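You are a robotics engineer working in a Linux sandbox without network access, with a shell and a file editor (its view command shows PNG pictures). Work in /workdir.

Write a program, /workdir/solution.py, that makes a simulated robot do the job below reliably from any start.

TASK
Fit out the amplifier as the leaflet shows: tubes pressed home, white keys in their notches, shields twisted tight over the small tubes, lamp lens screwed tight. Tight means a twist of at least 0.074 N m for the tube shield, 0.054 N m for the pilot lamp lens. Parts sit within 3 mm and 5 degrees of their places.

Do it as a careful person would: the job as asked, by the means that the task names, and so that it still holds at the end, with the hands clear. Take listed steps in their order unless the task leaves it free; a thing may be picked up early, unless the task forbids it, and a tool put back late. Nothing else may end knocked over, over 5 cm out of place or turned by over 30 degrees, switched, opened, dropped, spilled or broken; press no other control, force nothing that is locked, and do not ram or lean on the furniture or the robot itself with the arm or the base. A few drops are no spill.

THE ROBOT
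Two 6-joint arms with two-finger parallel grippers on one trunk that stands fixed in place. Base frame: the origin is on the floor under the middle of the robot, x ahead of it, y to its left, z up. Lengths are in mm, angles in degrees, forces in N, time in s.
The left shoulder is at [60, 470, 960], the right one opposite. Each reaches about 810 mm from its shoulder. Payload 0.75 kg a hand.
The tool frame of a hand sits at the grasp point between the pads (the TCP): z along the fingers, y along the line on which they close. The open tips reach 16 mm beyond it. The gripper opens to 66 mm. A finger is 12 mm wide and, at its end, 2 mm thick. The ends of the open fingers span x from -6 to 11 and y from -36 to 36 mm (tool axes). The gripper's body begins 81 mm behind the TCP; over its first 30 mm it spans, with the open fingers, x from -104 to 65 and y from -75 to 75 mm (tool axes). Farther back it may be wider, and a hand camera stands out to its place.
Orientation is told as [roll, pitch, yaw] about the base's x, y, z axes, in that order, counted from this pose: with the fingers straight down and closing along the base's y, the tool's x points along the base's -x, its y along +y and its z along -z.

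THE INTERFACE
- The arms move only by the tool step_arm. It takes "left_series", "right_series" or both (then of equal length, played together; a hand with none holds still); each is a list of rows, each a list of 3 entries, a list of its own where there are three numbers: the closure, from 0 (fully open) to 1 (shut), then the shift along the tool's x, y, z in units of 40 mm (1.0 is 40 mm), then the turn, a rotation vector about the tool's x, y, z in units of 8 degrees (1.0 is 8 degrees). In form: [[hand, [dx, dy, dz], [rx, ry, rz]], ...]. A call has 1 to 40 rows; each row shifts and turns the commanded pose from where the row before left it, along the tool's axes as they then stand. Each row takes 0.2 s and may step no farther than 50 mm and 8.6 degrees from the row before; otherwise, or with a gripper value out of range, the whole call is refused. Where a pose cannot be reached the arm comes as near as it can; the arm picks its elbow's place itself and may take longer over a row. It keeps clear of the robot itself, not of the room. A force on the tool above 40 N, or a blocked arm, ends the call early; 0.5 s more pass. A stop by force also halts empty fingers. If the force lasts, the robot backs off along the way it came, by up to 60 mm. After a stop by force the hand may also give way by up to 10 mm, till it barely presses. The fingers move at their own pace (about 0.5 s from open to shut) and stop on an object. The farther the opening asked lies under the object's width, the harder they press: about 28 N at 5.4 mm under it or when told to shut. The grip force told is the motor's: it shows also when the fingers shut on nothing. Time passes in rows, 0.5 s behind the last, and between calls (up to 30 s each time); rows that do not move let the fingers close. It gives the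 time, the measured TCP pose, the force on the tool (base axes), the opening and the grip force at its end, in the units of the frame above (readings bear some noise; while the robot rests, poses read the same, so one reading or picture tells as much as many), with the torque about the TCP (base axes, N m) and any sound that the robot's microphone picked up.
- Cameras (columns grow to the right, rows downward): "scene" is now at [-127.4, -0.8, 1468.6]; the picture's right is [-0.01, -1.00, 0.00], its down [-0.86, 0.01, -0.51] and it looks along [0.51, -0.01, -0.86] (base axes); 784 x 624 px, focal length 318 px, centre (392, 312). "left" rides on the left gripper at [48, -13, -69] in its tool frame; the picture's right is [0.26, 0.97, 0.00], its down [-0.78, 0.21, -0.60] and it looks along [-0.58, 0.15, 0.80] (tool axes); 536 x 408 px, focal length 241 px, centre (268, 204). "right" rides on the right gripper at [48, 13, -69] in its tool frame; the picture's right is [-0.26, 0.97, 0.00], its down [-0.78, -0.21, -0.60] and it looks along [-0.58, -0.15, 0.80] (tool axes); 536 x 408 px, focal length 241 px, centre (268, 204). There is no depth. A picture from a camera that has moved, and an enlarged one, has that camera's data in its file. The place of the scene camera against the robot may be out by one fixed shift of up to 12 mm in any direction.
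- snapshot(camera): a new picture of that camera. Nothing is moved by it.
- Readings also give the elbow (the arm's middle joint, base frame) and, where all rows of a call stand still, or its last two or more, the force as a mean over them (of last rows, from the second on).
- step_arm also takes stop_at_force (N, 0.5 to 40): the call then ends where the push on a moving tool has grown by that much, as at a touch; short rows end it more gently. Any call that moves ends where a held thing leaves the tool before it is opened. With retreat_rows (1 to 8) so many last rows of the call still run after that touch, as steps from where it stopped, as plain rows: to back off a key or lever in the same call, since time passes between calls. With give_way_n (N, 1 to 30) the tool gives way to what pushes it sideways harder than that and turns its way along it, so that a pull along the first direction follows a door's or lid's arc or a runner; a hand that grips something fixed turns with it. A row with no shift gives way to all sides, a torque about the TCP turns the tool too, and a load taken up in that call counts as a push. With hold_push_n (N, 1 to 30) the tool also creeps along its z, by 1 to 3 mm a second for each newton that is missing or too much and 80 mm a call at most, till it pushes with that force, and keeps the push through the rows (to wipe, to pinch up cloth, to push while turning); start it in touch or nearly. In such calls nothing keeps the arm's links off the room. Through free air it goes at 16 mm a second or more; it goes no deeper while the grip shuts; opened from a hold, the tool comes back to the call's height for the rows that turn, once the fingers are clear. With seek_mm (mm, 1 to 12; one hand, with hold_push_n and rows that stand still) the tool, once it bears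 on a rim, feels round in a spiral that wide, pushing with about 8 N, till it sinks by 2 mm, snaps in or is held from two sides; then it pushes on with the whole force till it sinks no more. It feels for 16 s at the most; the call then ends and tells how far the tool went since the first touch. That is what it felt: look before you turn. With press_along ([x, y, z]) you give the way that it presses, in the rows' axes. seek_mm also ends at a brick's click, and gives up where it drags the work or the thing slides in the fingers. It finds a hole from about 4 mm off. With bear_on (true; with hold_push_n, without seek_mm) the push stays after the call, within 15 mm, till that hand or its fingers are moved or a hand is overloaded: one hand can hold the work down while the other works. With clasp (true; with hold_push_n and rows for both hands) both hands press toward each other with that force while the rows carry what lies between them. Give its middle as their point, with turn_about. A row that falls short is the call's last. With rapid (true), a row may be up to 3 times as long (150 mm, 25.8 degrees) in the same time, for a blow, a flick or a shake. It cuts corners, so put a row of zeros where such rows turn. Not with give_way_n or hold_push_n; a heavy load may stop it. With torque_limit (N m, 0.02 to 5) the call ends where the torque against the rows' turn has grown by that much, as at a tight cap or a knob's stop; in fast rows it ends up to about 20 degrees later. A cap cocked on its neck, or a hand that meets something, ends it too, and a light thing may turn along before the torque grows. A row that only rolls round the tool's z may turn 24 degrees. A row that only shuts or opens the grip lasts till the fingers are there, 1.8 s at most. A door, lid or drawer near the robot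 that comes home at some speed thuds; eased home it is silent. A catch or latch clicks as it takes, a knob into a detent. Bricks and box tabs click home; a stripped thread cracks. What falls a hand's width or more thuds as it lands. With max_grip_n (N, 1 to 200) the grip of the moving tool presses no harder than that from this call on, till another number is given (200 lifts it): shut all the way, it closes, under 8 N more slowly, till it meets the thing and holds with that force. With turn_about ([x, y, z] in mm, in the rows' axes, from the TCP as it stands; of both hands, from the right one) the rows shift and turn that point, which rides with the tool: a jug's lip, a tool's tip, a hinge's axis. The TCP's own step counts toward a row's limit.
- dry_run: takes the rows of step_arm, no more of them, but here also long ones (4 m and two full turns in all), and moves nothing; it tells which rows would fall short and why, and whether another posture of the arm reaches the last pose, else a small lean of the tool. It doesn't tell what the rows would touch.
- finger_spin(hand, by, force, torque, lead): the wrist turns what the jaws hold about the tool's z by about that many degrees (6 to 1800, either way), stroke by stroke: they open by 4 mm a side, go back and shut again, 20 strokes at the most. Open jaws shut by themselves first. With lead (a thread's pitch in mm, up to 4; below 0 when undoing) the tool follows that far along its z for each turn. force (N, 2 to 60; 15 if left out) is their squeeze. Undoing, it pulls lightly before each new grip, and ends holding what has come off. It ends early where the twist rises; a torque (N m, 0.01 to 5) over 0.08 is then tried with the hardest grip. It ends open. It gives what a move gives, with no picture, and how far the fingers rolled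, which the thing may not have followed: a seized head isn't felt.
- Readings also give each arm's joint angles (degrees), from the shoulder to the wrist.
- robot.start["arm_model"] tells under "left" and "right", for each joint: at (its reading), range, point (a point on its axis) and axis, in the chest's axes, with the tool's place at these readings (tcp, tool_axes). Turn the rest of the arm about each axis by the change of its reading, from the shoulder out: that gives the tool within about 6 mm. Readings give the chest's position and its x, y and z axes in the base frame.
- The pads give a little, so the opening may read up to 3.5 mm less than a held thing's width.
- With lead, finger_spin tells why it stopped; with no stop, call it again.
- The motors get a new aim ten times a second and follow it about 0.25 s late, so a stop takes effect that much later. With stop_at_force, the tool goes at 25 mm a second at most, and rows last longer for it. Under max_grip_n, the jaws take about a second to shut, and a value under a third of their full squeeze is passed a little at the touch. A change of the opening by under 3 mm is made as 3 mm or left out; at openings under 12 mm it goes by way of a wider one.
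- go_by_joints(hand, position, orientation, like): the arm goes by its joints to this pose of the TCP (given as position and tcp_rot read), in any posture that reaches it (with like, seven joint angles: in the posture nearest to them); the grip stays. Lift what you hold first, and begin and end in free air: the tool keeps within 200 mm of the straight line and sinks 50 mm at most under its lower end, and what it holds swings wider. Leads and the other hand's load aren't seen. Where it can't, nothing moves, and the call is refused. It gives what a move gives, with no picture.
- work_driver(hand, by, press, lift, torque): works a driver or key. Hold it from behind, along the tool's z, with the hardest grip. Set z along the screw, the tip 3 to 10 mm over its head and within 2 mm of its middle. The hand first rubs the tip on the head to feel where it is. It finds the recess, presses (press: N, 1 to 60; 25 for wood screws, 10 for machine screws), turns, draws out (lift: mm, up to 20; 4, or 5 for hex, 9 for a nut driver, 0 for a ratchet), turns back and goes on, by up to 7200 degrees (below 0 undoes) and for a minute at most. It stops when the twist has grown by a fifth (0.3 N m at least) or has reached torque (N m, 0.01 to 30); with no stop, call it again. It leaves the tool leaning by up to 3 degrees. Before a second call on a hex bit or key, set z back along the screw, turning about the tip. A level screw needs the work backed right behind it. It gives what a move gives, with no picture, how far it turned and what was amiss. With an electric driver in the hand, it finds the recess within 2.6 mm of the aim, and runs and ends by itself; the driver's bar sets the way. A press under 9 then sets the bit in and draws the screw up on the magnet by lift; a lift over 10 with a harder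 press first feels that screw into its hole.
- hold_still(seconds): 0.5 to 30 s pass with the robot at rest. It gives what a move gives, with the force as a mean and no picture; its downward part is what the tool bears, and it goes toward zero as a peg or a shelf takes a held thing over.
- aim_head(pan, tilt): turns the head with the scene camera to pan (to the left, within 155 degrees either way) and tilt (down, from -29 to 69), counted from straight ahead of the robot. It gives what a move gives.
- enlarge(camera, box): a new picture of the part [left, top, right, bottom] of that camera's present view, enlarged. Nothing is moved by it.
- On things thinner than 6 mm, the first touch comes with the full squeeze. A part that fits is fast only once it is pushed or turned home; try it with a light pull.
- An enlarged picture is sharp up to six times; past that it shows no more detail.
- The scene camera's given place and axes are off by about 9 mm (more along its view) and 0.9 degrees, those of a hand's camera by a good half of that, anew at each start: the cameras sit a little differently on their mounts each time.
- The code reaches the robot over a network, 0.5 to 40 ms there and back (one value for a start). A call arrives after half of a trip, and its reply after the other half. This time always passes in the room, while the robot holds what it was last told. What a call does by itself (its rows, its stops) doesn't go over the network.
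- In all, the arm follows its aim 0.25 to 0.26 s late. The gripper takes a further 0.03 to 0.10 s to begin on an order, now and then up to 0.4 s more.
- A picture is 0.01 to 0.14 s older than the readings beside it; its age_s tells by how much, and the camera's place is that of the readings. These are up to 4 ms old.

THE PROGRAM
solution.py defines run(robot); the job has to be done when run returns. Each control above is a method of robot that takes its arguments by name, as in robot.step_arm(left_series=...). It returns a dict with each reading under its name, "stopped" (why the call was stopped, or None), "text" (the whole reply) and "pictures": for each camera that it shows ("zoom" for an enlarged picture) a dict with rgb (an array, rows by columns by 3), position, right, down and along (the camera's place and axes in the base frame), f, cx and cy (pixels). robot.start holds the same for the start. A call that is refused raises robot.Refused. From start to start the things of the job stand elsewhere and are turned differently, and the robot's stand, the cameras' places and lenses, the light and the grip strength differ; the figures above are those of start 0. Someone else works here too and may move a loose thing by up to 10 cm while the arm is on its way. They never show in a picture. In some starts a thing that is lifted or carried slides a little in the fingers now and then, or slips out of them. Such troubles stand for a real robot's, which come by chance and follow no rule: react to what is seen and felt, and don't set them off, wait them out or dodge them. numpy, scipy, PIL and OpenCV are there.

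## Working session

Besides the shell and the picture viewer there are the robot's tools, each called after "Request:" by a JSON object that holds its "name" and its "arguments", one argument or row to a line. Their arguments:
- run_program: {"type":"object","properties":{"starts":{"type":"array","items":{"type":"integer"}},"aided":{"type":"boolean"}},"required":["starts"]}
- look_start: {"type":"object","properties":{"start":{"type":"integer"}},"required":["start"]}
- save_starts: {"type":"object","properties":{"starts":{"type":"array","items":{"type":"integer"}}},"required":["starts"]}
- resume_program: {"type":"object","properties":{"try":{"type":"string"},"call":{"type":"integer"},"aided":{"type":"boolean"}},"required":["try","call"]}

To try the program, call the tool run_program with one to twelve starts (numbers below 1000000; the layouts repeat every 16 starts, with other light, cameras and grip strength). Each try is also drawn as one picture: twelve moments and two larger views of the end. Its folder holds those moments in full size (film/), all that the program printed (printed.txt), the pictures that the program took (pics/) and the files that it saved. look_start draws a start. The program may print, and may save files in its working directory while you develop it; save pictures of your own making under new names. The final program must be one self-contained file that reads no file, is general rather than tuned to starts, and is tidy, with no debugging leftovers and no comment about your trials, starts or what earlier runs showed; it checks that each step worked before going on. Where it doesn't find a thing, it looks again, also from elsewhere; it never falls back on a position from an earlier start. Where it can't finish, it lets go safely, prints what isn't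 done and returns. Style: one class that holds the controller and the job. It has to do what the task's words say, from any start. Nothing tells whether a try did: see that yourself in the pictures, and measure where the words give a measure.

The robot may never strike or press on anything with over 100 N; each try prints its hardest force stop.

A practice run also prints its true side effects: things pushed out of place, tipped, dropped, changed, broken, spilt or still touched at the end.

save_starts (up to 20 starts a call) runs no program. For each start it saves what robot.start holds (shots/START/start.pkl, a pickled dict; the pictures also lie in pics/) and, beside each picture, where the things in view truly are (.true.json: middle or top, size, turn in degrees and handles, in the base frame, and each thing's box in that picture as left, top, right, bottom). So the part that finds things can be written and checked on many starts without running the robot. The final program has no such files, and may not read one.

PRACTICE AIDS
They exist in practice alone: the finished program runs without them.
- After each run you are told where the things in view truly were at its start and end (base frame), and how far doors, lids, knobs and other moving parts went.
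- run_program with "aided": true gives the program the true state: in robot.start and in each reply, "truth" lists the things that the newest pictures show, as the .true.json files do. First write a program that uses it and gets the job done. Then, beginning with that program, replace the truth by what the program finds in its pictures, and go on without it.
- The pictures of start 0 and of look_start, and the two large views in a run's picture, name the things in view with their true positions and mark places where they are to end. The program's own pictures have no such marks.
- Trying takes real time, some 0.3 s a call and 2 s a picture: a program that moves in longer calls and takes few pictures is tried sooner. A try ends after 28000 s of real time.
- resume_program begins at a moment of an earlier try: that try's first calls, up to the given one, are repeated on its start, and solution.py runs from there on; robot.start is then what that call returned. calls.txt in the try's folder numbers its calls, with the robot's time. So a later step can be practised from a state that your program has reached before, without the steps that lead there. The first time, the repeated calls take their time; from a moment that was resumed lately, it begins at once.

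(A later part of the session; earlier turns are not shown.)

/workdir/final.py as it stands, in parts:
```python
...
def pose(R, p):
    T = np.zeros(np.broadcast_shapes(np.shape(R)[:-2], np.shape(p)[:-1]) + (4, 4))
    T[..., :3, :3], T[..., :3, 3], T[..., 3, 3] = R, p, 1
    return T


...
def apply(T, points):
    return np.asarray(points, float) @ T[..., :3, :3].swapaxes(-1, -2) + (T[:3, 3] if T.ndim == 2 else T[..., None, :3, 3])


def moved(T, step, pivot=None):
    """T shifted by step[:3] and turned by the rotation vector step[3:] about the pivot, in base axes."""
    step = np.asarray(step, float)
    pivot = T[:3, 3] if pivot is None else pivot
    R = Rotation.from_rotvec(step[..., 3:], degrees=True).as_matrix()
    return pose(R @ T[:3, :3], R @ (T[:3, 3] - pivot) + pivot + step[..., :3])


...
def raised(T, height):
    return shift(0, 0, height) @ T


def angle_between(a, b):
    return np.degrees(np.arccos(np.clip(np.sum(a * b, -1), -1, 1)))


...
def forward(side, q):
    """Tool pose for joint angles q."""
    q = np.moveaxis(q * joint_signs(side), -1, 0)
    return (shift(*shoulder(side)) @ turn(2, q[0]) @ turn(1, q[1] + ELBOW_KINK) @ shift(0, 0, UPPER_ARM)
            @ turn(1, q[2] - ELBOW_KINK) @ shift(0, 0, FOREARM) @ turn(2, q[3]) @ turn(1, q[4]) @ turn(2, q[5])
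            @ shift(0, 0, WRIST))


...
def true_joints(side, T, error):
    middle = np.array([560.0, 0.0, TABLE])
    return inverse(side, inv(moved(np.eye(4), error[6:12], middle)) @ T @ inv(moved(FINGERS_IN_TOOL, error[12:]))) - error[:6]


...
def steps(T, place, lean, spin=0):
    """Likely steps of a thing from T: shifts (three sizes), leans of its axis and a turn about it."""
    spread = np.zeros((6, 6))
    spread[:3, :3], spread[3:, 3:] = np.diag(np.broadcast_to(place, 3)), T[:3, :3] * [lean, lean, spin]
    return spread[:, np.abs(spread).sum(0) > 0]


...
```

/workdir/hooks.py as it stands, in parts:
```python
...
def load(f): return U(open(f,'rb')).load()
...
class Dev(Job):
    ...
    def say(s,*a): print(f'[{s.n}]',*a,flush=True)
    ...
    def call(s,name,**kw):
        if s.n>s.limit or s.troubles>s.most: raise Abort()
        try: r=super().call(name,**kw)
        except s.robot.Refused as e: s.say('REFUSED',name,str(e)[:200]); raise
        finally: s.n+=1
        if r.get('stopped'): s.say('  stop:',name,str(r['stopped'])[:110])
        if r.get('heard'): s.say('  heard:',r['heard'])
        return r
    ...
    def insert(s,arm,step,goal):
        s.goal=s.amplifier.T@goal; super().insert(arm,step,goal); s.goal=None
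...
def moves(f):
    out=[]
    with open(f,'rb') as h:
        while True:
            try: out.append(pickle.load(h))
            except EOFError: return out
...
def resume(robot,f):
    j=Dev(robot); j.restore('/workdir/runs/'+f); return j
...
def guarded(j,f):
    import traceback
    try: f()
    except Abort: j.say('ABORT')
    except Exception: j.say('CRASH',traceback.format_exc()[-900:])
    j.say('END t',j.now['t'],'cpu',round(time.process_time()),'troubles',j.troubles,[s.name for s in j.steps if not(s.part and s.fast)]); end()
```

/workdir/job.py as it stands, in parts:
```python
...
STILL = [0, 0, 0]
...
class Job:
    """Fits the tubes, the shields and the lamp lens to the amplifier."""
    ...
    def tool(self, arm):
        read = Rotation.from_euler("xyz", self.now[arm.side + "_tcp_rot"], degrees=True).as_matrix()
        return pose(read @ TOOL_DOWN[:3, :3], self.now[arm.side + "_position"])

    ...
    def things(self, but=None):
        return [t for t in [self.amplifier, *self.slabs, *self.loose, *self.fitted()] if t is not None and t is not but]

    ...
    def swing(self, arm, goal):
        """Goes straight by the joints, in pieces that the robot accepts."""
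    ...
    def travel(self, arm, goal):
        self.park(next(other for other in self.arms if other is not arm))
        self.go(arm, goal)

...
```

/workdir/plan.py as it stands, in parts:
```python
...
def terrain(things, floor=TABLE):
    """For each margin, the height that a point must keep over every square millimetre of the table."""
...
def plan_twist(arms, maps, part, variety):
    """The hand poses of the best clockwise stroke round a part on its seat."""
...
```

```bash
cd /workdir && sed -n 420,760p job.py
```

```text
    def see_hold(self, arm, view):
        """Measures how the part sits in the fingers: about as before, unless it has clearly slid."""
        H, part, T = self.hand(arm), arm.part, self.held(arm)
        fits = []
        for size in (0.45, 4, 4):
            spread = np.zeros((6, 5))
            spread[:3, :3], spread[3:, 3], spread[3:, 4] = H[:3, :3] * [size, 0.4, size], H[:3, 1] * size, np.cross(H[:3, 1], T[:3, 2])
            fits.append(fit([view], part.kind, T, spread, H[:3, 3]).T)
        merits = [merit(view, part.kind, P) for P in fits]
        T = fits[np.argmax([max(merits[0] + 10, 1.3 * merits[0]), *merits[1:]])]
        if part.key_seen and faces_key(view, T, 52):
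            keyed = fit_key([view], T)
            T = keyed if merit(view, KEY, keyed) > 4 else T
        arm.grasp = inv(T) @ H

    def align(self, arm, target):
        """Measures the part in the hand, and the hand over the amplifier, in one picture."""
        view = self.look(arm, target, 1.2, arm.part)
        self.see_hold(arm, view)
        view.blocked = placed(self.hand(arm), finger_solids(self.width(arm))) + placed(self.held(arm), arm.part.kind.solids)
        view.blocked += [solid for part in self.fitted() for solid in placed(part.T, part.kind.solids)]
        self.take_bearings(arm, view)

    def view_on_seat(self, step, side=None):
        """A close view of the step's part, set right by the amplifier."""
        part = step.part
        view = self.close_view(middle(part.kind, part.T), but=part, zoom=1.3, side=side)
        if view is None:
            raise Trouble(f"the {step.name} is out of the cameras' reach")
        fingers = placed(self.hand(view.arm), finger_solids(66))
        view.blocked = fingers + self.solids(self.amplifier)
        self.take_bearings(view.arm, view)
        view.blocked = fingers + [s for other in self.fitted() if other is not part and other.kind.top > 50 for s in placed(other.T, other.kind.solids)]
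        return view

    def check_key(self, step):
        """A seated tube does not turn, so one that sits askew in its notch has to be fitted again."""
        T = fit_key([self.view_on_seat(step, heading(-step.part.T[:3, 0]))], step.part.T)
        if abs(gap(step.part.T, T)[5]) > 3.8:
            step.part.T = T
            self.take_back(step)

    def height_on_seat(self, step):
        """Looks how far the step's part stands above its seat; gives it up if it is not there."""
        part, view = step.part, self.view_on_seat(step)
        found = max((fit([view], part.kind, raised(part.T, z), steps(part.T, (0.5, 0.5, 2), 1)) for z in (0, 4, 8)), key=lambda f: f.score)
        if found.match < 0.2:
            self.take_back(step)
            self.forget(part)
            raise Trouble(f"the {step.name} is not on its seat")
        return gap(part.T, found.T)[2]

    # ------------------------------------------------------------ handling

    def approach(self, arm, part, grasp, above):
        """Brings the hand over a loose part, watching it on the way; tells the hand's pose for that grasp."""
        self.hover(arm, part.T @ grasp)
        self.follow_part(arm, part, 3)
        self.glide(arm, raised(part.T @ grasp, above))
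        self.follow_part(arm, part, 1.5)
        return part.T @ grasp

    def take(self, part, move):
        arm = move.arm
        self.set_fingers(arm, opening(part.kind, move.slack, move.grasp))
        self.descend(arm, self.approach(arm, part, move.grasp, 24))
        self.set_fingers(arm, 0)
        if not -6 < self.width(arm) - opening(part.kind, 0, move.grasp) < 4:
            self.forget(part)
            raise Trouble(f"the fingers missed the {part.kind.name}")
        grasp = inv(part.T) @ self.hand(arm)
        across = apply(inv(grasp), [0, 0, move.grasp[2, 3]])[1]
        arm.part, arm.grasp = part, grasp @ shift(0, across, 0)
        self.rise(arm)

    def free_spot(self, part):
        """A place on the table before the amplifier, in reach of both arms, where a part can be set down."""
        spots = grid(min(self.amplifier.T[0, 3] - 190, 370) + np.array([0, -40]), (0, 60, -60))
        others = [middle(other.kind, other.T)[:2] for other in self.loose if other is not part]
        return max(spots, key=lambda spot: min([110, *(np.linalg.norm(spot - other) for other in others)]))

    def set_down(self, arm, goal):
        part = arm.part
        self.hover(arm, goal @ arm.grasp)
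        self.see_hold(arm, self.look(arm, but=part))
        T = goal @ arm.grasp
        self.glide(arm, raised(T, 8))
        self.lower(arm, raised(T, -1.5))
        self.release(arm, 14)
        self.forget(part)
        self.rise(arm)

    def drag(self, part, move):
        arm = move.arm
        self.set_fingers(arm, CRADLE * part.kind.radius)
        T = self.approach(arm, part, inv(part.T) @ move.start, 14)
        self.settle(arm, raised(T, 8), 1.0)
        self.follow(arm, raised(T, np.array([5, 2, 0, -1])), push=6)
        ways = np.linspace(0 * move.way, move.way, int(np.linalg.norm(move.way) / 4) + 2)[1:]
        self.follow(arm, shift(*ways.T) @ raised(T, -1), push=9)
        part.T = shift(*move.way) @ part.T
        self.forget(part)
        self.rise(arm)

    def slide(self, move):
        """Slides the holder, with the shut fingertips in one of its holes."""
        arm, holder = move.arm, self.slabs[0]
        self.set_fingers(arm, 0)
        T = self.approach(arm, holder, inv(holder.T) @ move.start, 24)
        self.descend(arm, T)
        for part in [part for part in self.loose if distance(holder, outline(part)) < 25]:
            self.forget(part)
        self.glide(arm, shift(*move.way) @ T, 3, free=False)
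        self.rise(arm)
        self.survey()
        self.holder_slid += gap(holder.T, self.slabs[0].T)

    def height(self, arm, step):
        return gap(self.seat(step), self.held(arm))[2]

    def press(self, arm, step):
        """Pushes the gripped tube harder and harder until it snaps home."""
        for push in (15, 22, 29):
            if not step.fast:
                self.follow(arm, [raised(self.hand(arm), -1)], push=push)
        self.glide(arm, self.hand(arm), free=False)

    def enter_tube(self, arm, step, T, attempt):
        """Lowers the pins into the socket; a key that lands beside its notch is turned to and fro."""
        self.glide(arm, T, 3, free=False)
        self.follow(arm, [raised(self.hand(arm), -1)], push=8)
        if attempt and not step.fast and self.height(arm, step) > step.kind.entry - 3.5:
            self.seek(arm)
        seat, angles = self.seat(step), (0, 2, -2, 2, -2, -5, -8, -11, -6, -1, 2, 5, 8, 11)
        for first, last in zip(angles, angles[1:]) if step.kind.keyed else ():
            if not step.fast and 2.2 < self.height(arm, step) < 7.5:
                turns = seat @ turn(2, np.linspace(first, last, 4)[1:]) @ inv(seat)
                self.follow(arm, raised(turns @ T, self.height(arm, step) - 1), push=6)
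        if not step.fast and (self.height(arm, step) > 2.2 or angle_between(self.held(arm)[:3, 2], UP) > 3):
            return False
        self.press(arm, step)
        return True

    def enter_shield(self, arm, step, T, attempt):
        """Lowers the shield over its tube, and lets it fall the last bit."""
        self.glide(arm, raised(T, 11), 4, free=False, stop_at_force=20)
        return self.height(arm, step) < 17

    def enter_lens(self, arm, step, T, attempt):
        self.glide(arm, raised(T, 8), 3, free=False)
        self.seek(arm)
        self.see_hold(arm, self.look(arm, T[:3, 3], 1.2, arm.part))
        return self.height(arm, step) < 5.5 and np.hypot(*gap(self.seat(step), self.held(arm))[:2]) < 3.5

    def jog(self, arm, T):
        """Nudges a shield from side to side between loose fingers, so that it drops over its socket."""
        self.set_fingers(arm, opening(SHIELD, 3.5))
        for side in (0, 3, -3, 3.5, -3.5, 0):
            self.glide(arm, raised(T, 4) @ shift(0, side, 0), 3, free=False)

    def insert(self, arm, step, goal):
        """Puts the held part on the step's seat; the goal is its pose in the amplifier's frame."""
        part, entry = arm.part, step.kind.entry
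        enter = {SHIELD: self.enter_shield, LENS: self.enter_lens}.get(step.kind, self.enter_tube)

        def over(height):
            return raised(self.amplifier.T @ goal @ arm.grasp, height)

        for attempt in range(3):
            self.hover(arm, over(max(entry - 40, 0)))
            self.align(arm, self.seat(step)[:3, 3])
            self.glide(arm, over(entry + 7))
            self.align(arm, self.seat(step)[:3, 3])
            self.settle(arm, over(entry + 3), 0.7, inv(arm.grasp)[:3, 3])
            if enter(arm, step, over(0), attempt):
                break
            self.rise(arm, 40)
        else:
            raise Trouble(f"the {step.name} does not go onto its seat")
        self.loose.remove(part)
        step.part, arm.part, part.T = part, None, self.amplifier.T @ goal
        if step.kind is SHIELD:
            self.jog(arm, over(0))
        self.set_fingers(arm, opening(step.kind, 9))
        self.rise(arm)
        if step.kind.keyed:
            self.check_key(step)

    def take_back(self, step):
        self.loose.append(step.part)
        step.part, step.fast = None, False

    def advance(self, step):
        """Makes the best next move toward getting a part onto the step's seat."""
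        self.search()
        options = []
        for part in self.loose:
            if part.kind is step.kind:
                maps = terrain(self.things(part))
                options.append((plan_transfer(self.arms, maps, part, self.seat(step), self.free_spot(part), self.variety), part, maps))
        if not options:
            raise Trouble(f"no {step.kind.name} is in sight")
        move, part, maps = min(options, key=lambda option: option[0].cost)
        awkward = move.first if np.isfinite(move.cost) else np.inf
        if not upright(part.T) and awkward > 10:
            slide = plan_slide(self.arms, self.things(part), part, self.holder_slid, self.variety)
            drag = plan_drag(self.arms, maps, part, self.variety)
            if min(slide.cost, drag.cost) < awkward:
                return self.slide(slide) if slide.cost < drag.cost else self.drag(part, drag)
        if not np.isfinite(move.cost):
            self.forget(part)
            raise Trouble(f"there is no way to grasp the {step.kind.name}")
        self.take(part, move)
        if move.final:
            self.insert(move.arm, step, inv(self.amplifier.T) @ move.goal)
        else:
            self.set_down(move.arm, move.goal)

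    def surround(self, arm, kind, T):
        """Brings the open fingers round a part on its seat."""
        self.set_fingers(arm, opening(kind, 10))
        self.hover(arm, T)
        self.glide(arm, raised(T, 24))
        self.descend(arm, T)

    def tighten(self, step, arm, stroke):
        """Twists stroke by stroke until the torque limit has ended several in a row, each with a fresh grip."""
        part, stops = step.part, 0
        for _ in range(int((step.kind.thread + 180) / (5 * len(stroke) - 10)) + 5):
            self.set_fingers(arm, 0, 28)
            if abs(self.width(arm) - opening(step.kind, -1)) > 4:
                raise Trouble(f"the fingers missed the {step.name}")
            start = self.hand(arm)
            stopped = self.follow(arm, stroke[1:], free=False, torque_limit=TWIST)
            part.turned -= gap(start, self.hand(arm))[5]
            stops = stops + 1 if "torque" in str(stopped) else 0
            self.set_fingers(arm, opening(step.kind, 10))
            if stops >= (2 if part.turned > 0.95 * step.kind.thread else 4):
                step.fast = True
                return
            if stopped:
                self.rise(arm)
                self.surround(arm, step.kind, stroke[0])
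            else:
                self.follow(arm, stroke[::-1], free=False)
                self.settle(arm, stroke[0], 1.8)
        raise Trouble(f"the {step.name} does not get tight")

    def fasten(self, step):
        """Makes the part on the step's seat fast: a tube is pressed home, a shield or the lens twisted tight."""
        height = self.height_on_seat(step)
        if height > (12 if step.kind is SHIELD else 5.5):
            step.part.T = raised(step.part.T, height)
            self.take_back(step)
            raise Trouble(f"the {step.name} does not sit on its seat")
        move = plan_twist(self.arms, terrain(self.things(step.part)), step.part, self.variety)
        if not np.isfinite(move.cost):
            raise Trouble(f"there is no way to grasp the {step.name}")
        arm, stroke = move.arm, raised(move.stroke, 1.5 * (step.kind is LENS))
        self.surround(arm, step.kind, stroke[0])
        if step.kind in TUBES:
            self.set_fingers(arm, 0)
            self.press(arm, step)
        elif height > 4 and step.kind is SHIELD:
            self.jog(arm, stroke[0])
        else:
            self.tighten(step, arm, stroke)
        self.set_fingers(arm, opening(step.kind, 10))
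        self.rise(arm)

    # ------------------------------------------------------------ the whole job

    def recover(self):
        """Frees the hands: a held part is set down on the table."""
        for arm in self.arms:
            if arm.aim is not None and not arm.parked:
                if not arm.part:
                    self.set_fingers(arm, self.width(arm) + 8)
                if self.hand(arm)[2, 3] < TABLE + 170:
                    self.rise(arm)
                if arm.part:
                    self.set_down(arm, plan_rest(arm, terrain(self.things(arm.part)), self.free_spot(arm.part)))

    def attempt(self, move, *arguments):
        """Makes a move; after trouble it gets the robot ready for another one. Tells whether the move worked."""
        for worked in (True, False, False, False):
            try:
                move(*arguments) if worked else self.recover()
                return worked
            except (Trouble, self.robot.Refused) as trouble:
                print("Trouble:", trouble)
        return False

    def prepare(self):
        self.survey()
        for arm in self.arms:
            if len(arm.sights) < 4:
                self.calibrate(arm)

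    def ready(self, step):
        """A step needs a part, and a shield waits for its tube."""
        if step.kind in self.lost and not step.part and all(part.kind is not step.kind for part in self.loose):
            return False
        return all(other.fast for other in self.steps if other.kind in TUBES and other is not step and other.place[:2] == step.place[:2])

    def work(self, step):
        setbacks = 0
        for moves in range(14):
            if (step.part and step.fast) or not self.ready(step) or setbacks > 5:
                break
            self.variety = 3 * setbacks + max(moves - 4, 0)
            if not self.attempt(self.fasten if step.part else self.advance, step):
                setbacks += 1
                self.attempt(self.survey)

    def review(self, step):
        """Looks again at a shield or the lens. A tube needs no second look: it does not come loose without a pop."""
        if self.height_on_seat(step) > 2.5:
            step.fast = False

    def run(self):
        if any(self.attempt(self.prepare) for _ in range(3)):
            for _ in range(3):
                self.lost = []
                for step in self.steps:
                    self.work(step)
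                for step in self.steps:
                    if step.part and step.kind not in TUBES:
                        self.attempt(self.review, step)
                if all(step.part and step.fast for step in self.steps):
                    break
        for arm in self.arms:
            self.attempt(self.park, arm)
        undone = [step.name for step in self.steps if not (step.part and step.fast)]
        print("Not done: " + ", ".join(undone) if undone else "The amplifier is fitted out.")


def run(robot):
    Job(robot).run()
```

```bash
cd /workdir && sed -n 355,386p geo.py; sed -n 1,62p plan.py; cat hooks.py stub.py build.py lg.sh
```

```text
DECK = 55.0
PREAMP, OCTAL, PILOT = [(-46, 115), (-46, 45), (-46, -25)], [(32, 58), (32, 0), (32, -58)], (-46, -110)


def amplifier_model():
    pieces = [grid((-80, 80), (-160, 160), (-DECK, 0)), drum(4.2, 0, 12.2, PILOT)]
    for s in (1, -1):
        pieces += [grid((21, 51), (95 * s, 155 * s), (0, 68)), grid((2, 70), (99 * s, 151 * s), (0, 63))]
    pieces += [drum(11.5, 0, 9.2, p) for p in PREAMP] + [drum(19.5, 0, 12, p) for p in OCTAL]
    knobs = grid((-94, -80), (-150, 150), (-DECK, -8))
    leaflet = np.r_[grid((120, 330), (-245, 245), [-DECK]), grid((265, 330), (-245, 245), [220])]
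    rims = [drum(20, 0, 17, p) for p in OCTAL] + [drum(11, 0, 4, PILOT)]
    edges = [segment((x, -159, 0), (x, 159, 0), 30) for x in (-79.6, 78.7)]
    edges += [segment((-79, y, 0), (79, y, 0), 16) for y in (-159.3, 159.3)]
    edges += [circle(10.85, 3.75, PILOT), circle(3.6, 12.2, PILOT, 10)]
    for p in PREAMP:
        edges += [circle(16, 2.1, p, 32), circle(11.55, 9.2, p), circle(6.55, 9.2, p, 20)]
    for p in OCTAL:
        arrow = (10.25, p[1], 0), (1.7, p[1] + 4.2, 0), (1.7, p[1] - 4.2, 0)
        edges += [circle(19.5, 0, p), circle(19.5, 16.8, p, 32), circle(16.4, 16.8, p), circle(10.3, 11.8, p, 20)]
        edges += [segment(arrow[i - 1], arrow[i], 5) for i in range(3)]
    across, along = np.arange(-72, 80, 12), np.arange(-150, 151, 12)
    top = grid(across, along, [0])
    top = top[np.min([np.hypot(*(top[:, :2] - p).T) for p in PREAMP + OCTAL + [PILOT]], 0) > 22]
    tones = np.vstack([spots(top, {GREEN: 0.2}), spots(np.r_[grid((-88, 88), along, [0]), grid(across, (-168, 168), [0])], {GREEN: -0.2}),
                       spots(ring(7, 4, PILOT), {GREEN: -0.3})] + [spots(ring(9, 9.2, p), {LIGHT: 0.5}) for p in PREAMP]
                      + [spots(ring(r, 16.8, p), {GREEN: -0.3}) for p in OCTAL for r in (8, 16)])
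    return Bag(name="amplifier", marks=lambda eye: (np.vstack(edges + [flanks(eye, 19.5, 0, 16.8, p, 3) for p in OCTAL]), tones),
               opaque=[hull(p) for p in pieces], solids=[hull(p) for p in pieces], pieces=pieces + rims + [knobs, leaflet])


AMPLIFIER = amplifier_model()
from parts import *

# ---------------------------------------------------------------- room for the hand

MARGINS = (0, 1, 2, 3, 5, 8, 12)
CROWDING = np.array([np.inf, 40, 16, 8, 4, 1.5, 0.5, 0])  # cost by the number of margins that are kept
MAP_CORNER, MAP_SIZE = np.array([100, -800]), np.array([800, 1600])
HOVER = 70.0
OVER_PARTS = TABLE + 98  # no loose part reaches higher


def terrain(things, floor=TABLE):
    """For each margin, the height that a point must keep over every square millimetre of the table."""
    heights = np.full(MAP_SIZE, floor, np.float32)
    heights[:175 - MAP_CORNER[0]] = 840  # the robot's trunk and shoulders
    for side in SIDES:
        cv2.circle(heights, (shoulder(side)[:2] - MAP_CORNER)[::-1].astype(int).tolist(), 140, 1200, -1)
    for points in (apply(thing.T, piece) for thing in things for piece in thing.kind.pieces):
        solid = hull(points)
        low, high = (np.clip(v[:2] - MAP_CORNER, 0, MAP_SIZE - 1).astype(int) for v in (points.min(0), points.max(0) + 1))
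        cells = grid(*map(np.arange, low, high + 1)).astype(int)
        up = np.where(np.abs(solid[:, 2]) < 1e-4, 1e-4, solid[:, 2])
        z = -((cells + MAP_CORNER + 0.5) @ solid[:, :2].T + solid[:, 3]) / up
        top, bottom = z[:, up > 0].min(1), z[:, up < 0].max(1)
        np.maximum.at(heights, tuple(cells[top >= bottom].T), top[top >= bottom])
    maps = []
    for margin, more in zip(MARGINS, np.diff(MARGINS, prepend=0)):
        heights = cv2.dilate(heights, cv2.getStructuringElement(cv2.MORPH_ELLIPSE, (2 * int(more) + 1,) * 2))
        maps.append(heights + 0.5 + margin / 4)
    return maps


def room(maps, poses, points):
    """How many of the margins the points keep at each pose; they keep them all the way up from there, too."""
    kept = np.zeros(len(poses), int)
    for first in range(0, len(poses), 500):
        at = apply(poses[first:first + 500], points)
        cells = np.clip(at[..., :2] - MAP_CORNER, 0, MAP_SIZE - 1).astype(int) @ [MAP_SIZE[1], 1]
        free = np.arange(len(at))
        for heights in maps:
            free = free[(at[free, :, 2] > heights.ravel()[cells[free]]).all(1)]
            kept[first + free] += 1
    return kept


def crust(*spans):
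    """Points on the faces of a box, with an allowance."""
    axes = [np.linspace(a - 5, b + 5, int((b - a + 10) / 19) + 2) for a, b in spans]
    points = grid(*axes)
    return points[((points == points.min(0)) | (points == points.max(0))).any(1)]


BODY = np.vstack([crust((-25, 25), (-75, 75), (-108, -81)), crust((-45, 12), (-30, 30), (-150, -100)),
                  crust((38, 60), (-23, 23), (-98, -76)), crust((-104, -70), (-30, 30), (-140, -102)),
                  crust((-122, -115), (-30, 30), (-130, -120))] + [ring(45, z) for z in np.arange(-245, -150, 18)])


def hand_points(width):
    z = np.array([16, 13, 9, 4, -2, -9, -16, -24, -33, -42, -51, -61, -71, -81])
    back, front, inner, outer = (np.interp(-z, (-16, 24, 50, 81), v) for v in
                                 ((-5.5, -18, -28, -38), (5.5, 13, 19, 25), (0, 3.5, 5, 5), (2.2, 19, 29, 29)))
    finger = np.vstack([np.c_[x, y + width / 2, z] for x in (back, (back + front) / 2, front) for y in (inner, outer)])
"""Development harness: logging, pictures with overlays, state for resumes."""
import sys; sys.path.insert(0,'/workdir')
import pickle, time, os, io
import job, geo, parts, plan
from job import *
np.set_printoptions(precision=1,suppress=True,linewidth=220)
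KINDS={k.name:k for k in (POWER,RECTIFIER,SMALL,SHIELD,LENS,HOLDER,BOARD,AMPLIFIER)}
class P(pickle.Pickler):
    def persistent_id(s,o): return o.name if isinstance(o,Bag) and KINDS.get(getattr(o,'name',None)) is o else None
class U(pickle.Unpickler):
    def persistent_load(s,n): return KINDS[n]
def dump(o,f):
    with open(f,'wb') as h: P(h).dump(o)
def load(f): return U(open(f,'rb')).load()
def overlay(v,model,T,im=None,col=(0,255,0)):
    if im is None: im=(255*(np.asarray(v.rgb)[...,::-1]/255.)**.75).astype(np.uint8).copy()
    for u in pixels(v,apply(T,visible_marks(v,model,T)[0][:,:3])): cv2.circle(im,(int(round(u[0])),int(round(u[1]))),1,col,-1)
    return im
def raw(v): return dict(rgb=np.asarray(v.rgb),f=v.f,cx=v.centre[0]+.5,cy=v.centre[1]+.5,eye=v.eye,blocked=v.blocked)
def cooked(d): return make_view(d,d['eye'],d['blocked'])
class Abort(Exception): pass
class Dev(Job):
    n=0; k=0; verbose=1
    def say(s,*a): print(f'[{s.n}]',*a,flush=True)
    limit=2200; troubles=0; most=8
    def call(s,name,**kw):
        if s.n>s.limit or s.troubles>s.most: raise Abort()
        try: r=super().call(name,**kw)
        except s.robot.Refused as e: s.say('REFUSED',name,str(e)[:200]); raise
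        finally: s.n+=1
        if r.get('stopped'): s.say('  stop:',name,str(r['stopped'])[:110])
        if r.get('heard'): s.say('  heard:',r['heard'])
        return r
    def keep(s,tag=''):
        dump({k:v for k,v in vars(s).items() if k not in("robot","now","him") and not callable(v)},f'state_{s.n}.pkl'); s.say('STATE',tag)
    def restore(s,f): vars(s).update(load(f))
    def shot(s,tag,im): s.k+=1; cv2.imwrite(f'o{s.n:04d}_{tag}.jpg',im)
    def force(s,arm): return f"F{np.array(s.now[arm.side+'_wrist_force'])} M{s.now[arm.side+'_wrist_torque']} w{s.width(arm)} g{s.now[arm.side+'_gripper_force']}"
    def attempt(s,move,*a):
        s.keep(f'{move.__name__} {getattr(a[0],"name","") if a else ""} t={s.now["t"]:.0f} cpu={time.process_time():.0f}'); return super().attempt(move,*a)
    def recover(s): s.troubles+=1; s.say('recover'); s.goal=None; super().recover()
    def survey(s):
        v=super().survey(); s.say('survey amp',s.amplifier.T[:2,3],round(heading(s.amplifier.T[:3,0]),1),[b.T[:2,3].round() for b in s.slabs]); s.shot('survey',np.asarray(v.rgb)[...,::-1]); return v
    def move_amplifier(s,T): s.say('AMP MOVED',gap(s.amplifier.T,T)); super().move_amplifier(T)
    def height_on_seat(s,step):
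        part=step.part; h=None
        try: h=super().height_on_seat(step); return h
        finally:
            f=max(FITS[-3:],key=lambda f:f.score); s.say('height',step.name,h and round(h,1),f'm{f.match:.2f}/{f.count:.0f}',s.truth(part.kind,f.T)); s.shot('height',overlay(f.views[0],part.kind,f.T))
    def check_key(s,step):
        p=step.part; T=p.T; super().check_key(step); s.say('check_key',gap(T,FITS[-1].T),step.fast,s.truth(p.kind,T))
    def tighten(s,step,arm,stroke):
        s.say('tighten',step.name,arm.side,5*len(stroke)-5,f'tilt{angle_between(stroke[0,:3,2],-UP):.0f}'); s.twisting=stroke[0]
        try: super().tighten(step,arm,stroke)
        finally: s.twisting=None; s.say('  turned',round(step.part.turned),step.fast)
    twisting=None
    def seek(s,arm): t=s.now['t']; super().seek(arm); s.say('  seek',round(s.now['t']-t),s.goal is not None and gap(s.goal,s.held(arm)))
    def learn(s,arm,view,q):
        T=true_pose(arm.side,q,arm.error); n=len(FITS); seen=super().learn(arm,view,q); f=FITS[n]
        if s.verbose>1 or seen is None or arm.part: s.say('  learn',arm.side,f'm{f.match:.2f} n{f.count:.0f}',None if seen is None else gap(T,seen))
        if arm.part: s.shot('align',overlay(view,AMPLIFIER,f.T,s.him,(255,255,0)))
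        return seen
    def see_hold(s,arm,view):
        G=arm.grasp; H=s.hand(arm); n=len(FITS); super().see_hold(arm,view)
        s.say('  hold',' '.join(f'{(f.match-.15)*f.count:.0f}' for f in FITS[n:]),gap(np.eye(4),G@inv(arm.grasp)),s.truth(arm.part.kind,H@inv(arm.grasp)))
        s.him=overlay(view,arm.part.kind,H@inv(arm.grasp)); dump((raw(view),arm.part.kind,H,G),f'hold_{s.n}.pkl')
        if arm.part.key_seen: overlay(view,KEY,H@inv(arm.grasp),s.him,(0,0,255))
        s.shot('hold',s.him)
    def follow_part(s,arm,part,spread):
        T=part.T; n=len(FITS)
        try: super().follow_part(arm,part,spread)
        finally:
            f=FITS[n]; s.say('  follow',f'm{f.match:.2f}/{f.count:.0f}',middle(part.kind,f.T)-middle(part.kind,T),s.truth(part.kind,f.T)); s.shot('follow',overlay(f.views[0],part.kind,f.T))
    def inspect(s,place):
        LAST[:]=[],None; ok=super().inspect(place); views,found=LAST; part=s.loose[-1] if ok else None
        if not views: s.say('inspect',place.round(),'no views'); return ok
        dump(([dict(raw(v),rgb=cv2.imencode('.png',np.asarray(v.rgb))[1]) for v in views],place,s.slabs),f'inspect_{s.n}.pkl')
        s.say('inspect',place.round(),len(views),*((found.kind.name,f'm{found.merit:.0f} l{found.lead:.0f}',middle(found.kind,found.T).round(),f'tilt{angle_between(found.T[:3,2],UP):.0f}') if found else ()),'' if part else 'REJECT',*(['key',round(heading(-part.T[:3,0])),part.key_seen] if part and part.kind.keyed and upright(part.T) else []),s.truth(part.kind,part.T) if part else '')
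        ims=[overlay(v,found.kind,found.T) if found else np.asarray(v.rgb)[...,::-1] for v in views]
        if part and part.key_seen: [overlay(v,KEY,part.T,im,(0,0,255)) for v,im in zip(views,ims)]
        s.shot('inspect',np.hstack([cv2.resize(im,(536,408)) for im in ims])); LAST[:]=[],None
        return ok
    def slide(s,m):
        b=s.holder_slid.copy(); s.say('slide',m.arm.side,f'cost {m.cost:.0f}',m.way); super().slide(m); s.say('slid',s.holder_slid-b)
    def take(s,part,m):
        s.say('take',part.kind.name,m.arm.side,f'cost {m.first:.0f}/{m.cost:.0f} {"END " if abs(m.grasp[2,1])>.7 else ""}depth{abs((inv(m.grasp)@[0,0,m.grasp[2,3],1])[2]):.0f} beta{angle_between(m.grasp[:3,2],-UP):.0f} cam{"^" if m.grasp[2,0]>0 else "v"} slack{m.slack} ->', 'seat' if m.final else 'stand' if upright(m.goal) else 'lie')
        super().take(part,m); s.say('  took',s.force(m.arm),gap(m.grasp,m.arm.grasp))
    def drag(s,part,m):
        s.say('drag',part.kind.name,m.arm.side,f'cost {m.cost:.0f}',m.way,'from',middle(part.kind,part.T)); super().drag(part,m)
    def insert(s,arm,step,goal):
        s.goal=s.amplifier.T@goal; super().insert(arm,step,goal); s.goal=None
    goal=None
    def send(s,arm,aims,**kw): s.aims=aims; return super().send(arm,aims,**kw)
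    def truth(s,kind,T):
        ts=[t for t in s.now.get('truth') or [] if kind.name.split()[0] in t['name'] and 'board' not in t['name']]; c=[t for t in s.now.get('truth') or [] if 'chassis' in t['name']]
        if c: s.M=s.amplifier.T@inv(shift(*c[0]['centre'][:2],TABLE+DECK)@turn(2,c[0]['yaw']+90)@shift(6,0,0)); s.dyaw=heading(s.M[:3,0])
        if not ts or s.M is None: return ''
        t=min(ts,key=lambda t:np.linalg.norm(apply(s.M,t['centre'])-middle(kind,T)))
        return f"| true-est {apply(s.M,t['centre'])-middle(kind,T)} tilt {t['tilt']}/{angle_between(T[:3,2],UP):.0f}"+(f" key{wrapped(t['yaw']+90+s.dyaw-heading(T[:3,0])):.0f}" if getattr(kind,'keyed',0) and upright(T) else '')
    M=None
    def follow(s,arm,poses,push=0,**kw):
        q0=s.joints(arm); L=arm.leads.copy(); r=super().follow(arm,poses,push,**kw); q=s.joints(arm)
        tg=[true_joints(arm.side,inv(arm.drift)@T,arm.error) for T in poses[-2:]]
        with open('moves.pkl','ab') as h: pickle.dump(dict(n=s.n,side=arm.side,q0=q0,tg=tg,q=q,L=L,aims=s.aims,push=push,free=kw.get('free',True),stop=r,held=bool(arm.part),miss=gap(poses[-1],s.hand(arm)),F=s.now[arm.side+'_wrist_force'],M=s.now[arm.side+'_wrist_torque']),h)
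        if s.goal is not None and arm.part and gap(s.goal,s.hand(arm)@inv(arm.grasp))[2]<20 and not kw.get('free',not push): s.verbose and s.say(f'   p{push}',gap(s.goal,s.hand(arm)@inv(arm.grasp)),s.force(arm))
        if s.twisting is not None and 'torque_limit' in kw: s.say('   stroke',gap(poses[0],true_pose(arm.side,q0,arm.error))[:3],round(gap(true_pose(arm.side,q0,arm.error),s.hand(arm))[5]),s.force(arm))
        return r
FITS=[]; LAST=[None,None]
_fit=geo.fit
def fit(views,*a,**k):
    f=_fit(views,*a,**k); f.views=views; FITS.append(f)
    for g in FITS[-16:-9]: g.views=None
    return f
job.fit=fit
_fk=parts.fit_key
def fit_key(v,T):
    T=_fk(v,T); FITS.append(Bag(T=T,match=.15+merit(v[0],KEY,T),count=1,score=0,views=v)); return T
job.fit_key=fit_key
_identify=parts.identify
def identify(views,*a):
    r=_identify(views,*a); LAST[:]=views,r; return r
job.identify=identify
def moves(f):
    out=[]
    with open(f,'rb') as h:
        while True:
            try: out.append(pickle.load(h))
            except EOFError: return out
def brief(r): return ' / '.join(l for l in r['text'].split('\n') if not any(k in l for k in('left_','right_','chest','head pan','joint','truth')))[:500]
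def true_of(j,kind,T):
    j.call('snapshot',camera='scene'); return j.truth(kind,T)
def resume(robot,f):
    j=Dev(robot); j.restore('/workdir/runs/'+f); return j
def end(): print('.'+' '*1500+'.')
def guarded(j,f):
    import traceback
    try: f()
    except Abort: j.say('ABORT')
    except Exception: j.say('CRASH',traceback.format_exc()[-900:])
    j.say('END t',j.now['t'],'cpu',round(time.process_time()),'troubles',j.troubles,[s.name for s in j.steps if not(s.part and s.fast)]); end()
import sys; sys.path.insert(0,'/workdir')
from hooks import *
def run(robot):
    j=Dev(robot); guarded(j,j.run)
import re
doc='"""Fits out the tube amplifier: finds the parts with the cameras, presses the tubes home, twists the shields and the lamp lens tight."""\n'
s=doc+open('geo.py').read()
for f in ('parts','plan','job'): s+='\n\n'+re.sub(r'^from \w+ import \*\n\n','',open(f+'.py').read())
open('final.py','w').write(s)
#!/bin/bash
# usage: lg.sh run from to  (brief log) ; V=1 for all lines, I=1 to keep good inspections
f=runs/$1/printed.txt
if [ -z "$V" ]; then flt='STATE\|  follow\|  hold\|  learn\|  took\|\]    p\|  stroke\|survey amp\|recover\|torque grew\|heard: snap\|^$\|^ \|^\. \|\] height'; else flt='STATE\|^$\|torque grew\|^\. '; fi
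if [ -z "$I$V" ]; then flt="$flt"'\|inspect .* 2 [a-z ]* m\([5-9][0-9]\|1[0-9][0-9]\) '; fi
grep -v "$flt" $f | awk -v a=${2:-0} -v b=${3:-99999} '{ if (match($0,/^\[[0-9]+\]/)) n=substr($0,2,RLENGTH-2)+0; if (n>=a && n<=b) print }' | sed 's/| true-est/|/; s/  */ /g; s/\[ /[/g; s/\. / /g; s/\.\]/]/g; s/slack14 //; s/ linf//; s/camv //; s/ tube / /' | cut -c1-${W:-120}
```

Request:
{"name": "resume_program", "arguments": {
  "try": "045_start27",
  "call": 776
}}

```text
start 27: the program ran to its end; ended at 1286 s after 91 calls; force stops 0; side effects: none; picture: runs/046_start27/film.png
truly, at the start (base frame, mm): amplifier chassis middle [520.0, -65.0, 801.0], turned -90.0 degrees; power tube middle [531.0, 314.0, 793.0], turned -50.0 degrees; power tube middle [532.0, 247.0, 793.0], turned -145.0 degrees; rectifier tube middle [585.0, 194.0, 755.0], turned 169.0 degrees; small glass tube middle [473.0, 315.0, 779.0], turned -90.0 degrees; small glass tube middle [473.0, 245.0, 779.0], turned -90.0 degrees; small glass tube middle [407.0, 173.0, 751.0], turned 149.0 degrees; tube shield middle [473.0, -290.0, 763.0], turned -48.0 degrees; tube shield middle [578.0, -418.0, 753.0], turned 0.0 degrees; tube shield middle [525.0, -290.0, 763.0], turned 161.0 degrees; pilot lamp lens middle [578.0, -268.0, 749.0], turned 27.0 degrees; shield board middle [505.0, -355.0, 744.0], turned -90.0 degrees; tube holder middle [505.0, 245.0, 749.0], turned -90.0 degrees; yellow patch lead middle [641.0, -410.0, 748.0]; amplifier leaflet middle [761.0, -67.0, 873.0], turned -89.0 degrees
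truly, at the end (base frame, mm): amplifier chassis middle [520.0, -65.0, 801.0], turned -90.0 degrees; power tube middle [556.0, -65.0, 841.0], turned -90.0 degrees; power tube middle [556.0, -7.0, 841.0], turned -89.0 degrees; rectifier tube middle [556.0, -123.0, 835.0], turned -93.0 degrees; small glass tube middle [480.0, 50.0, 824.0], turned -92.0 degrees; small glass tube middle [480.0, -90.0, 824.0], turned 11.0 degrees; tube shield middle [480.0, -20.0, 827.0], turned -16.0 degrees; tube shield middle [480.0, 50.0, 827.0], turned 140.0 degrees; tube shield middle [480.0, -90.0, 827.0], turned 76.0 degrees; pilot lamp lens middle [480.0, -175.0, 811.0], turned 28.0 degrees; shield board middle [505.0, -355.0, 744.0], turned -90.0 degrees; yellow patch lead middle [641.0, -410.0, 748.0]; amplifier leaflet middle [761.0, -67.0, 873.0], turned -89.0 degrees; black cable mat middle [680.0, -435.0, 742.0], turned -90.0 degrees; green patch lead middle [719.0, -410.0, 748.0]; yellow plug middle [621.0, -516.0, 751.0], turned 0.0 degrees
[780] start [ -3.1  -4.7 -25.7  -1.3   2.1   0.1]
[786] strokes [ -5.3  -6.4 -22.8  -1.7   2.3  -0.1]
[792] strokes [ -6.4  -5.9 -22.7  -1.7   2.1  -0.1]
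[798] strokes [ -7.9  -7.2 -24.7  -1.7   2.6  -0.1]
[803] start [ -3.1  -3.9 -24.8  -1.5   2.1  -0.3]
[809] strokes+limit [ -4.   -5.4 -22.   -1.5   1.8  -0.1]
[815] strokes+limit [ -6.1  -5.6 -23.9  -1.7   2.2   0.2]
[821] strokes+limit [ -8.6  -6.  -25.7  -1.9   2.4   0.1]
[826] start [ -4.2  -3.8 -25.7  -1.8   2.4  -0.1]
[832] fingers [ -3.4  -3.9 -24.   -1.7   2.1  -0.2]
[838] fingers [ -6.   -4.7 -23.8  -1.8   2.4  -0.1]
[844] fingers [ -4.9  -4.2 -22.9  -1.8   2.2   0. ]
[849] start [ -3.8  -3.5 -24.4  -1.8   2.4  -0.1]
[855] raw [ -4.4  -8.6 -25.4  -1.7   2.2  -0.2]
[861] raw [ -3.5 -13.7 -26.9  -1.7   2.5  -0.2]
[867] raw [ -2.3 -16.3 -24.   -1.6   2.1  -0. ]
[867] END t 1286.4 cpu 2 troubles 0 ['pilot lamp lens']
.                                                                                                                                                                                                                                                                                                                                                                                                                                                                                                                                                                                                                                                                                                                                                                                                                                                                                                                                                                                                                                                                                                                                                                                                                                                                                                                                                                                                                                                                                                                                                            .
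```

```bash
cd /workdir && cat > tmp/conv.py <<'E'
import sys; sys.path.insert(0,'/workdir')
from hooks import *
st=load('runs/045_start27/state_776.pkl')
j=Job.__new__(Job); vars(j).update(st)
arm=j.arms[1]; step=j.steps[9]
move=plan_twist(j.arms,terrain(j.things(step.part)),step.part,0); stroke=raised(move.stroke,60)
R=stroke[0,:3,:3]
print(len(stroke),angle_between(R[:,2],-UP), stroke[-1,:3,3]-stroke[0,:3,3])
d=lambda a:np.array([np.cos(np.radians(a)),np.sin(np.radians(a)),0])
print('before conv, per probe',2*R@(4*(d(0)-d(32))))
M=moves('runs/046_start27/moves.pkl')
for m in M[:4]:
    A=forward('right',np.array(m['aims'])); print(m['n'],len(A),gap(A[0],A[-1]))
    print(gap(A[:-1],A[1:])[[0,1,2,-3,-2,-1]])
E
./py tmp/conv.py; sed -n 778,790p runs/046_start27/calls.txt | cut -c1-300
```

```text
25 10.000000000000012 [2.2 2.7 0. ]
before conv, per probe [ 0.4 -4.4 -0.2]
781 26 [  -3.4   -4.7  -14.9    6.    -1.2 -115.1]
[[ -2.4  -2.  -26.1  -1.5   2.2  -5. ]
 [  0.1  -0.1   0.2   0.2  -0.2  -5. ]
 [  0.1  -0.1   0.2   0.2  -0.2  -5. ]
 [ -0.2  -0.   -0.1   0.1  -0.2  -5. ]
 [  0.    0.    0.    0.    0.    0. ]
 [  0.2   1.   10.    0.6  -1.    0.4]]
782 27 [ -0.1   4.1 -13.7  -7.    3.1 120.2]
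[[ -1.1   1.8   0.   -0.3   0.1   5.2]
 [  0.2   0.    0.   -0.3   0.1   5. ]
 [  0.2   0.    0.   -0.3   0.1   5. ]
 [ -0.1   0.1  -0.2  -0.3   0.1   5. ]
 [  0.    0.    0.    0.    0.    0. ]
 [ -0.2   0.7 -11.3  -0.9   1.   -0. ]]
783 26 [  -0.9   -2.8   11.4    4.9   -4.4 -115.3]
[[ 0.1 -0.1  0.2  0.2 -0.2 -5. ]
 [ 0.1 -0.1  0.2  0.2 -0.2 -5. ]
 [ 0.1 -0.1  0.2  0.2 -0.2 -5. ]
 [-0.2 -0.  -0.1  0.1 -0.2 -5. ]
 [ 0.   0.   0.   0.   0.   0. ]
 [ 0.2  1.  10.   0.6 -1.   0.4]]
784 27 [ -0.1   4.1 -13.7  -7.    3.1 120.2]
[[ -1.1   1.8   0.   -0.3   0.1   5.2]
 [  0.2   0.    0.   -0.3   0.1   5. ]
 [  0.2   0.    0.   -0.3   0.1   5. ]
 [ -0.1   0.1  -0.2  -0.3   0.1   5. ]
 [  0.    0.    0.    0.    0.    0. ]
 [ -0.2   0.7 -11.3  -0.9   1.   -0. ]]
778 1071.6 s hold_still
779 1072.7 s step_arm
780 1073.8 s step_arm
781 1079.6 s step_arm
782 1085.5 s step_arm
783 1091.3 s step_arm
784 1097.3 s step_arm
785 1098.4 s step_arm
786 1099.5 s step_arm
787 1105.3 s step_arm
788 1111.3 s step_arm
789 1117.0 s step_arm
790 1123.0 s step_arm
```

```bash
cd /workdir && cat > tmp/conv2.py <<'E'
import sys; sys.path.insert(0,'/workdir')
from hooks import *
np.set_printoptions(precision=2)
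M=moves('runs/046_start27/moves.pkl')
def rows_of(aim,aims):
    rows=[]
    for T in forward('right',np.array(aims)):
        step=gap(aim,T); n=int(max(np.linalg.norm(step[:3])/48,np.linalg.norm(step[3:])/8.3))+1
        for i in range(n):
            R=moved(aim,step*i/n)[:3,:3]; rows.append(np.r_[step[:3]@R/n/40,step[3:]@R/n/8])
        aim=T
    return np.array(rows),aim
def play_rows(T,rows,mode):
    for r in rows:
        if mode.startswith('round'): r=r.round(int(mode[5:]))
        if mode.startswith('dead'): r=np.r_[r[:3]*(np.linalg.norm(r[:3])*40>float(mode[4:])),r[3:]]
        if mode.startswith('comp'): r=np.r_[r[:3]*(np.abs(r[:3])*40>float(mode[4:])),r[3:]]
        R=Rotation.from_rotvec(r[3:]*8,degrees=True)
        if mode=='after': T=T@pose(R.as_matrix(),R.apply(r[:3]*40))
        elif mode=='mid': T=T@pose(R.as_matrix(),Rotation.from_rotvec(r[3:]*4,degrees=True).apply(r[:3]*40))
        else: T=T@pose(R.as_matrix(),r[:3]*40)
    return T
A=forward('right',np.array(M[1]['aims'][-1]))
for mode in ('exact','after','mid','round2','round3','dead0.1','dead0.2','dead0.3','dead0.5','dead1','comp0.1','comp0.2'):
    aim=T=A
    for m in M[2:12]:
        rows,aim=rows_of(aim,m['aims']); T=play_rows(T,rows,mode)
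    print(mode,gap(aim,T)*6/5)
for m in M[:24]: print(m['n'],m['miss'],(m['q']-m['aims'][-1]).round(2))
E
./py tmp/conv2.py
```

```text
exact [ 0.  0.  0. -0.  0. -0.]
after [-13.57  -6.57   0.68  -0.     0.    -0.  ]
mid [-6.79 -3.3   0.35 -0.    0.   -0.  ]
round2 [ 6.44 -1.31  3.91  0.44  1.18  0.27]
round3 [-0.21 -1.82  0.7   0.17 -0.05 -0.03]
dead0.1 [ 0.  0.  0. -0.  0. -0.]
dead0.2 [ 0.82 -1.05  2.66 -0.    0.   -0.  ]
dead0.3 [ 4.36  1.07  3.15 -0.    0.   -0.  ]
dead0.5 [ 4.36  1.07  3.15 -0.    0.   -0.  ]
dead1 [ 3.08  5.97  7.15 -0.    0.   -0.  ]
comp0.1 [-1.18 -0.7   0.63 -0.    0.   -0.  ]
comp0.2 [ 4.25  1.14  4.26 -0.    0.   -0.  ]
781 [-0.28  1.05 -1.39 -0.05  0.14  0.  ] [0.09 1.86 0.02 0.06 0.13 0.06]
782 [-2.17 -0.83  3.04 -0.04  0.02  0.24] [ 0.07  0.85  0.75  0.02  0.21 -0.18]
783 [-0.5   0.94 -1.64 -0.06  0.15  0.06] [0.1  1.82 0.14 0.05 0.05 0.02]
784 [-2.13 -0.54  2.37  0.09 -0.16  0.12] [ 0.1   0.81  0.98 -0.03 -0.2   0.01]
787 [-1.54 -1.35 -3.01 -0.01  0.31  0.01] [-0.08  1.43  1.12  0.17 -0.46 -0.07]
788 [-0.75 -1.56  2.86  0.09 -0.27 -0.09] [-0.05  0.82  0.89 -0.12 -0.2   0.1 ]
789 [-1.97 -1.57 -0.6  -0.2   0.41  0.01] [-0.04  1.35  0.82  0.1   0.11 -0.08]
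790 [-3.16 -1.64  2.96 -0.03 -0.14  0.08] [ 0.11  0.55  1.31 -0.13 -0.17  0.08]
793 [-3.3  -1.62 -0.81 -0.14  0.51  0.02] [ 0.01  1.14  1.24  0.2  -0.05 -0.05]
794 [-2.47 -1.15  3.61  0.1  -0.19  0.11] [ 0.08  0.59  1.12 -0.04 -0.14 -0.01]
795 [-4.18 -2.05 -1.64 -0.23  0.69  0.25] [ 0.02  1.1   1.49  0.22 -0.09 -0.27]
796 [-3.39 -2.17  2.32  0.14 -0.14 -0.06] [ 0.03  0.45  1.63 -0.01 -0.49  0.12]
804 [-0.41  0.01 -0.59 -0.07  0.16 -0.04] [0.01 1.65 0.24 0.05 0.13 0.02]
805 [-0.52 -0.92  1.6   0.05 -0.13  0.23] [-0.05  1.09  0.65  0.   -0.12 -0.28]
806 [ 0.25 -1.18 -2.21 -0.13  0.19  0.06] [-0.12  1.74  0.41 -0.   -0.09 -0.17]
807 [-0.65 -1.08  1.69  0.13 -0.15 -0.06] [-0.06  1.01  0.77  0.01 -0.21  0.02]
810 [-0.62 -0.72 -0.49  0.04  0.03  0.17] [-0.03  1.34  0.79  0.02 -0.3  -0.17]
811 [-1.4  -0.71  1.82  0.07  0.04  0.14] [-0.01  1.04  0.67  0.12  0.04 -0.19]
812 [-2.3  -1.18 -4.19 -0.04  0.41  0.07] [-0.03  1.46  1.3   0.21 -0.57 -0.08]
813 [-2.93 -1.57  2.28 -0.04  0.01  0.19] [ 0.06  0.71  1.16 -0.01 -0.07 -0.12]
816 [-2.48 -1.46 -1.87 -0.1   0.36 -0.06] [-0.01  1.26  1.22  0.15 -0.28  0.05]
817 [-3.98 -2.41  2.62 -0.02  0.02 -0.01] [ 0.06  0.44  1.55 -0.02 -0.18  0.09]
818 [-4.2  -2.73 -3.93 -0.11  0.39  0.01] [-0.    0.89  2.3   0.14 -0.97  0.07]
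819 [-4.07 -2.73  2.6   0.11  0.01  0.05] [-0.01  0.34  1.73  0.11 -0.36 -0.08]
```

```bash
cd /workdir && cat > solution.py <<'E'
import sys; sys.path.insert(0,'/workdir')
from hooks import *
def run(robot):
    j=resume(robot,'045_start27/state_776.pkl')
    def go():
        arm=j.arms[1]; step=j.steps[9]
        move=plan_twist(j.arms,terrain(j.things(step.part)),step.part,0); stroke=raised(move.stroke,60)
        q=true_joints('right',stroke[0],arm.error)
        def show(tag): j.say(tag,gap(arm.aim,j.tool(arm)).round(1))
        def anchor():
            j.swing(arm,q+[0,-2,0,0,0,0]); j.swing(arm,q); j.call('hold_still',seconds=.5)
        def probe(tag):
            for d in ([0,0,.5],[0,0,-.5]): j.call('step_arm',right_series=[[arm.closure,d,STILL]]+[[arm.closure,STILL,STILL]]*2)
            show(tag)
        j.travel(arm,q); j.say('aim',arm.aim[:3,3],j.tool(arm)[:3,3])
        for rows in ([[0,[0,0,.1],STILL]],[[0,[0,0,-30],STILL]],[[0,[30,0,0],STILL]]):
            r=robot.dry_run(right_series=rows); j.say({k:v for k,v in r.items() if k!='pictures' and not k.startswith(('left','right','chest','head'))})
        probe('start')
        for k in range(12):
            for d in ([0,0,1],[0,0,-1]): j.call('step_arm',right_series=[[arm.closure,d,STILL]]+[[arm.closure,STILL,STILL]]*2)
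            if k%4==3: probe('updown')
        anchor(); probe('start')
        for k in range(12):
            j.call('step_arm',right_series=[[arm.closure,STILL,[0,0,1]]]*12); j.call('step_arm',right_series=[[arm.closure,STILL,[0,0,-1]]]*12)
            if k%4==3: probe('roll')
        anchor(); probe('start')
        for k in range(12):
            j.call('step_arm',right_series=[[arm.closure,[0,0,.5],STILL]]+[[arm.closure,STILL,[0,0,1]]]*12); j.call('step_arm',right_series=[[arm.closure,[0,0,-.5],STILL]]+[[arm.closure,STILL,[0,0,-1]]]*12)
            if k%4==3: probe('roll+updown')
    guarded(j,go)
E
```

```text
(no output)
```

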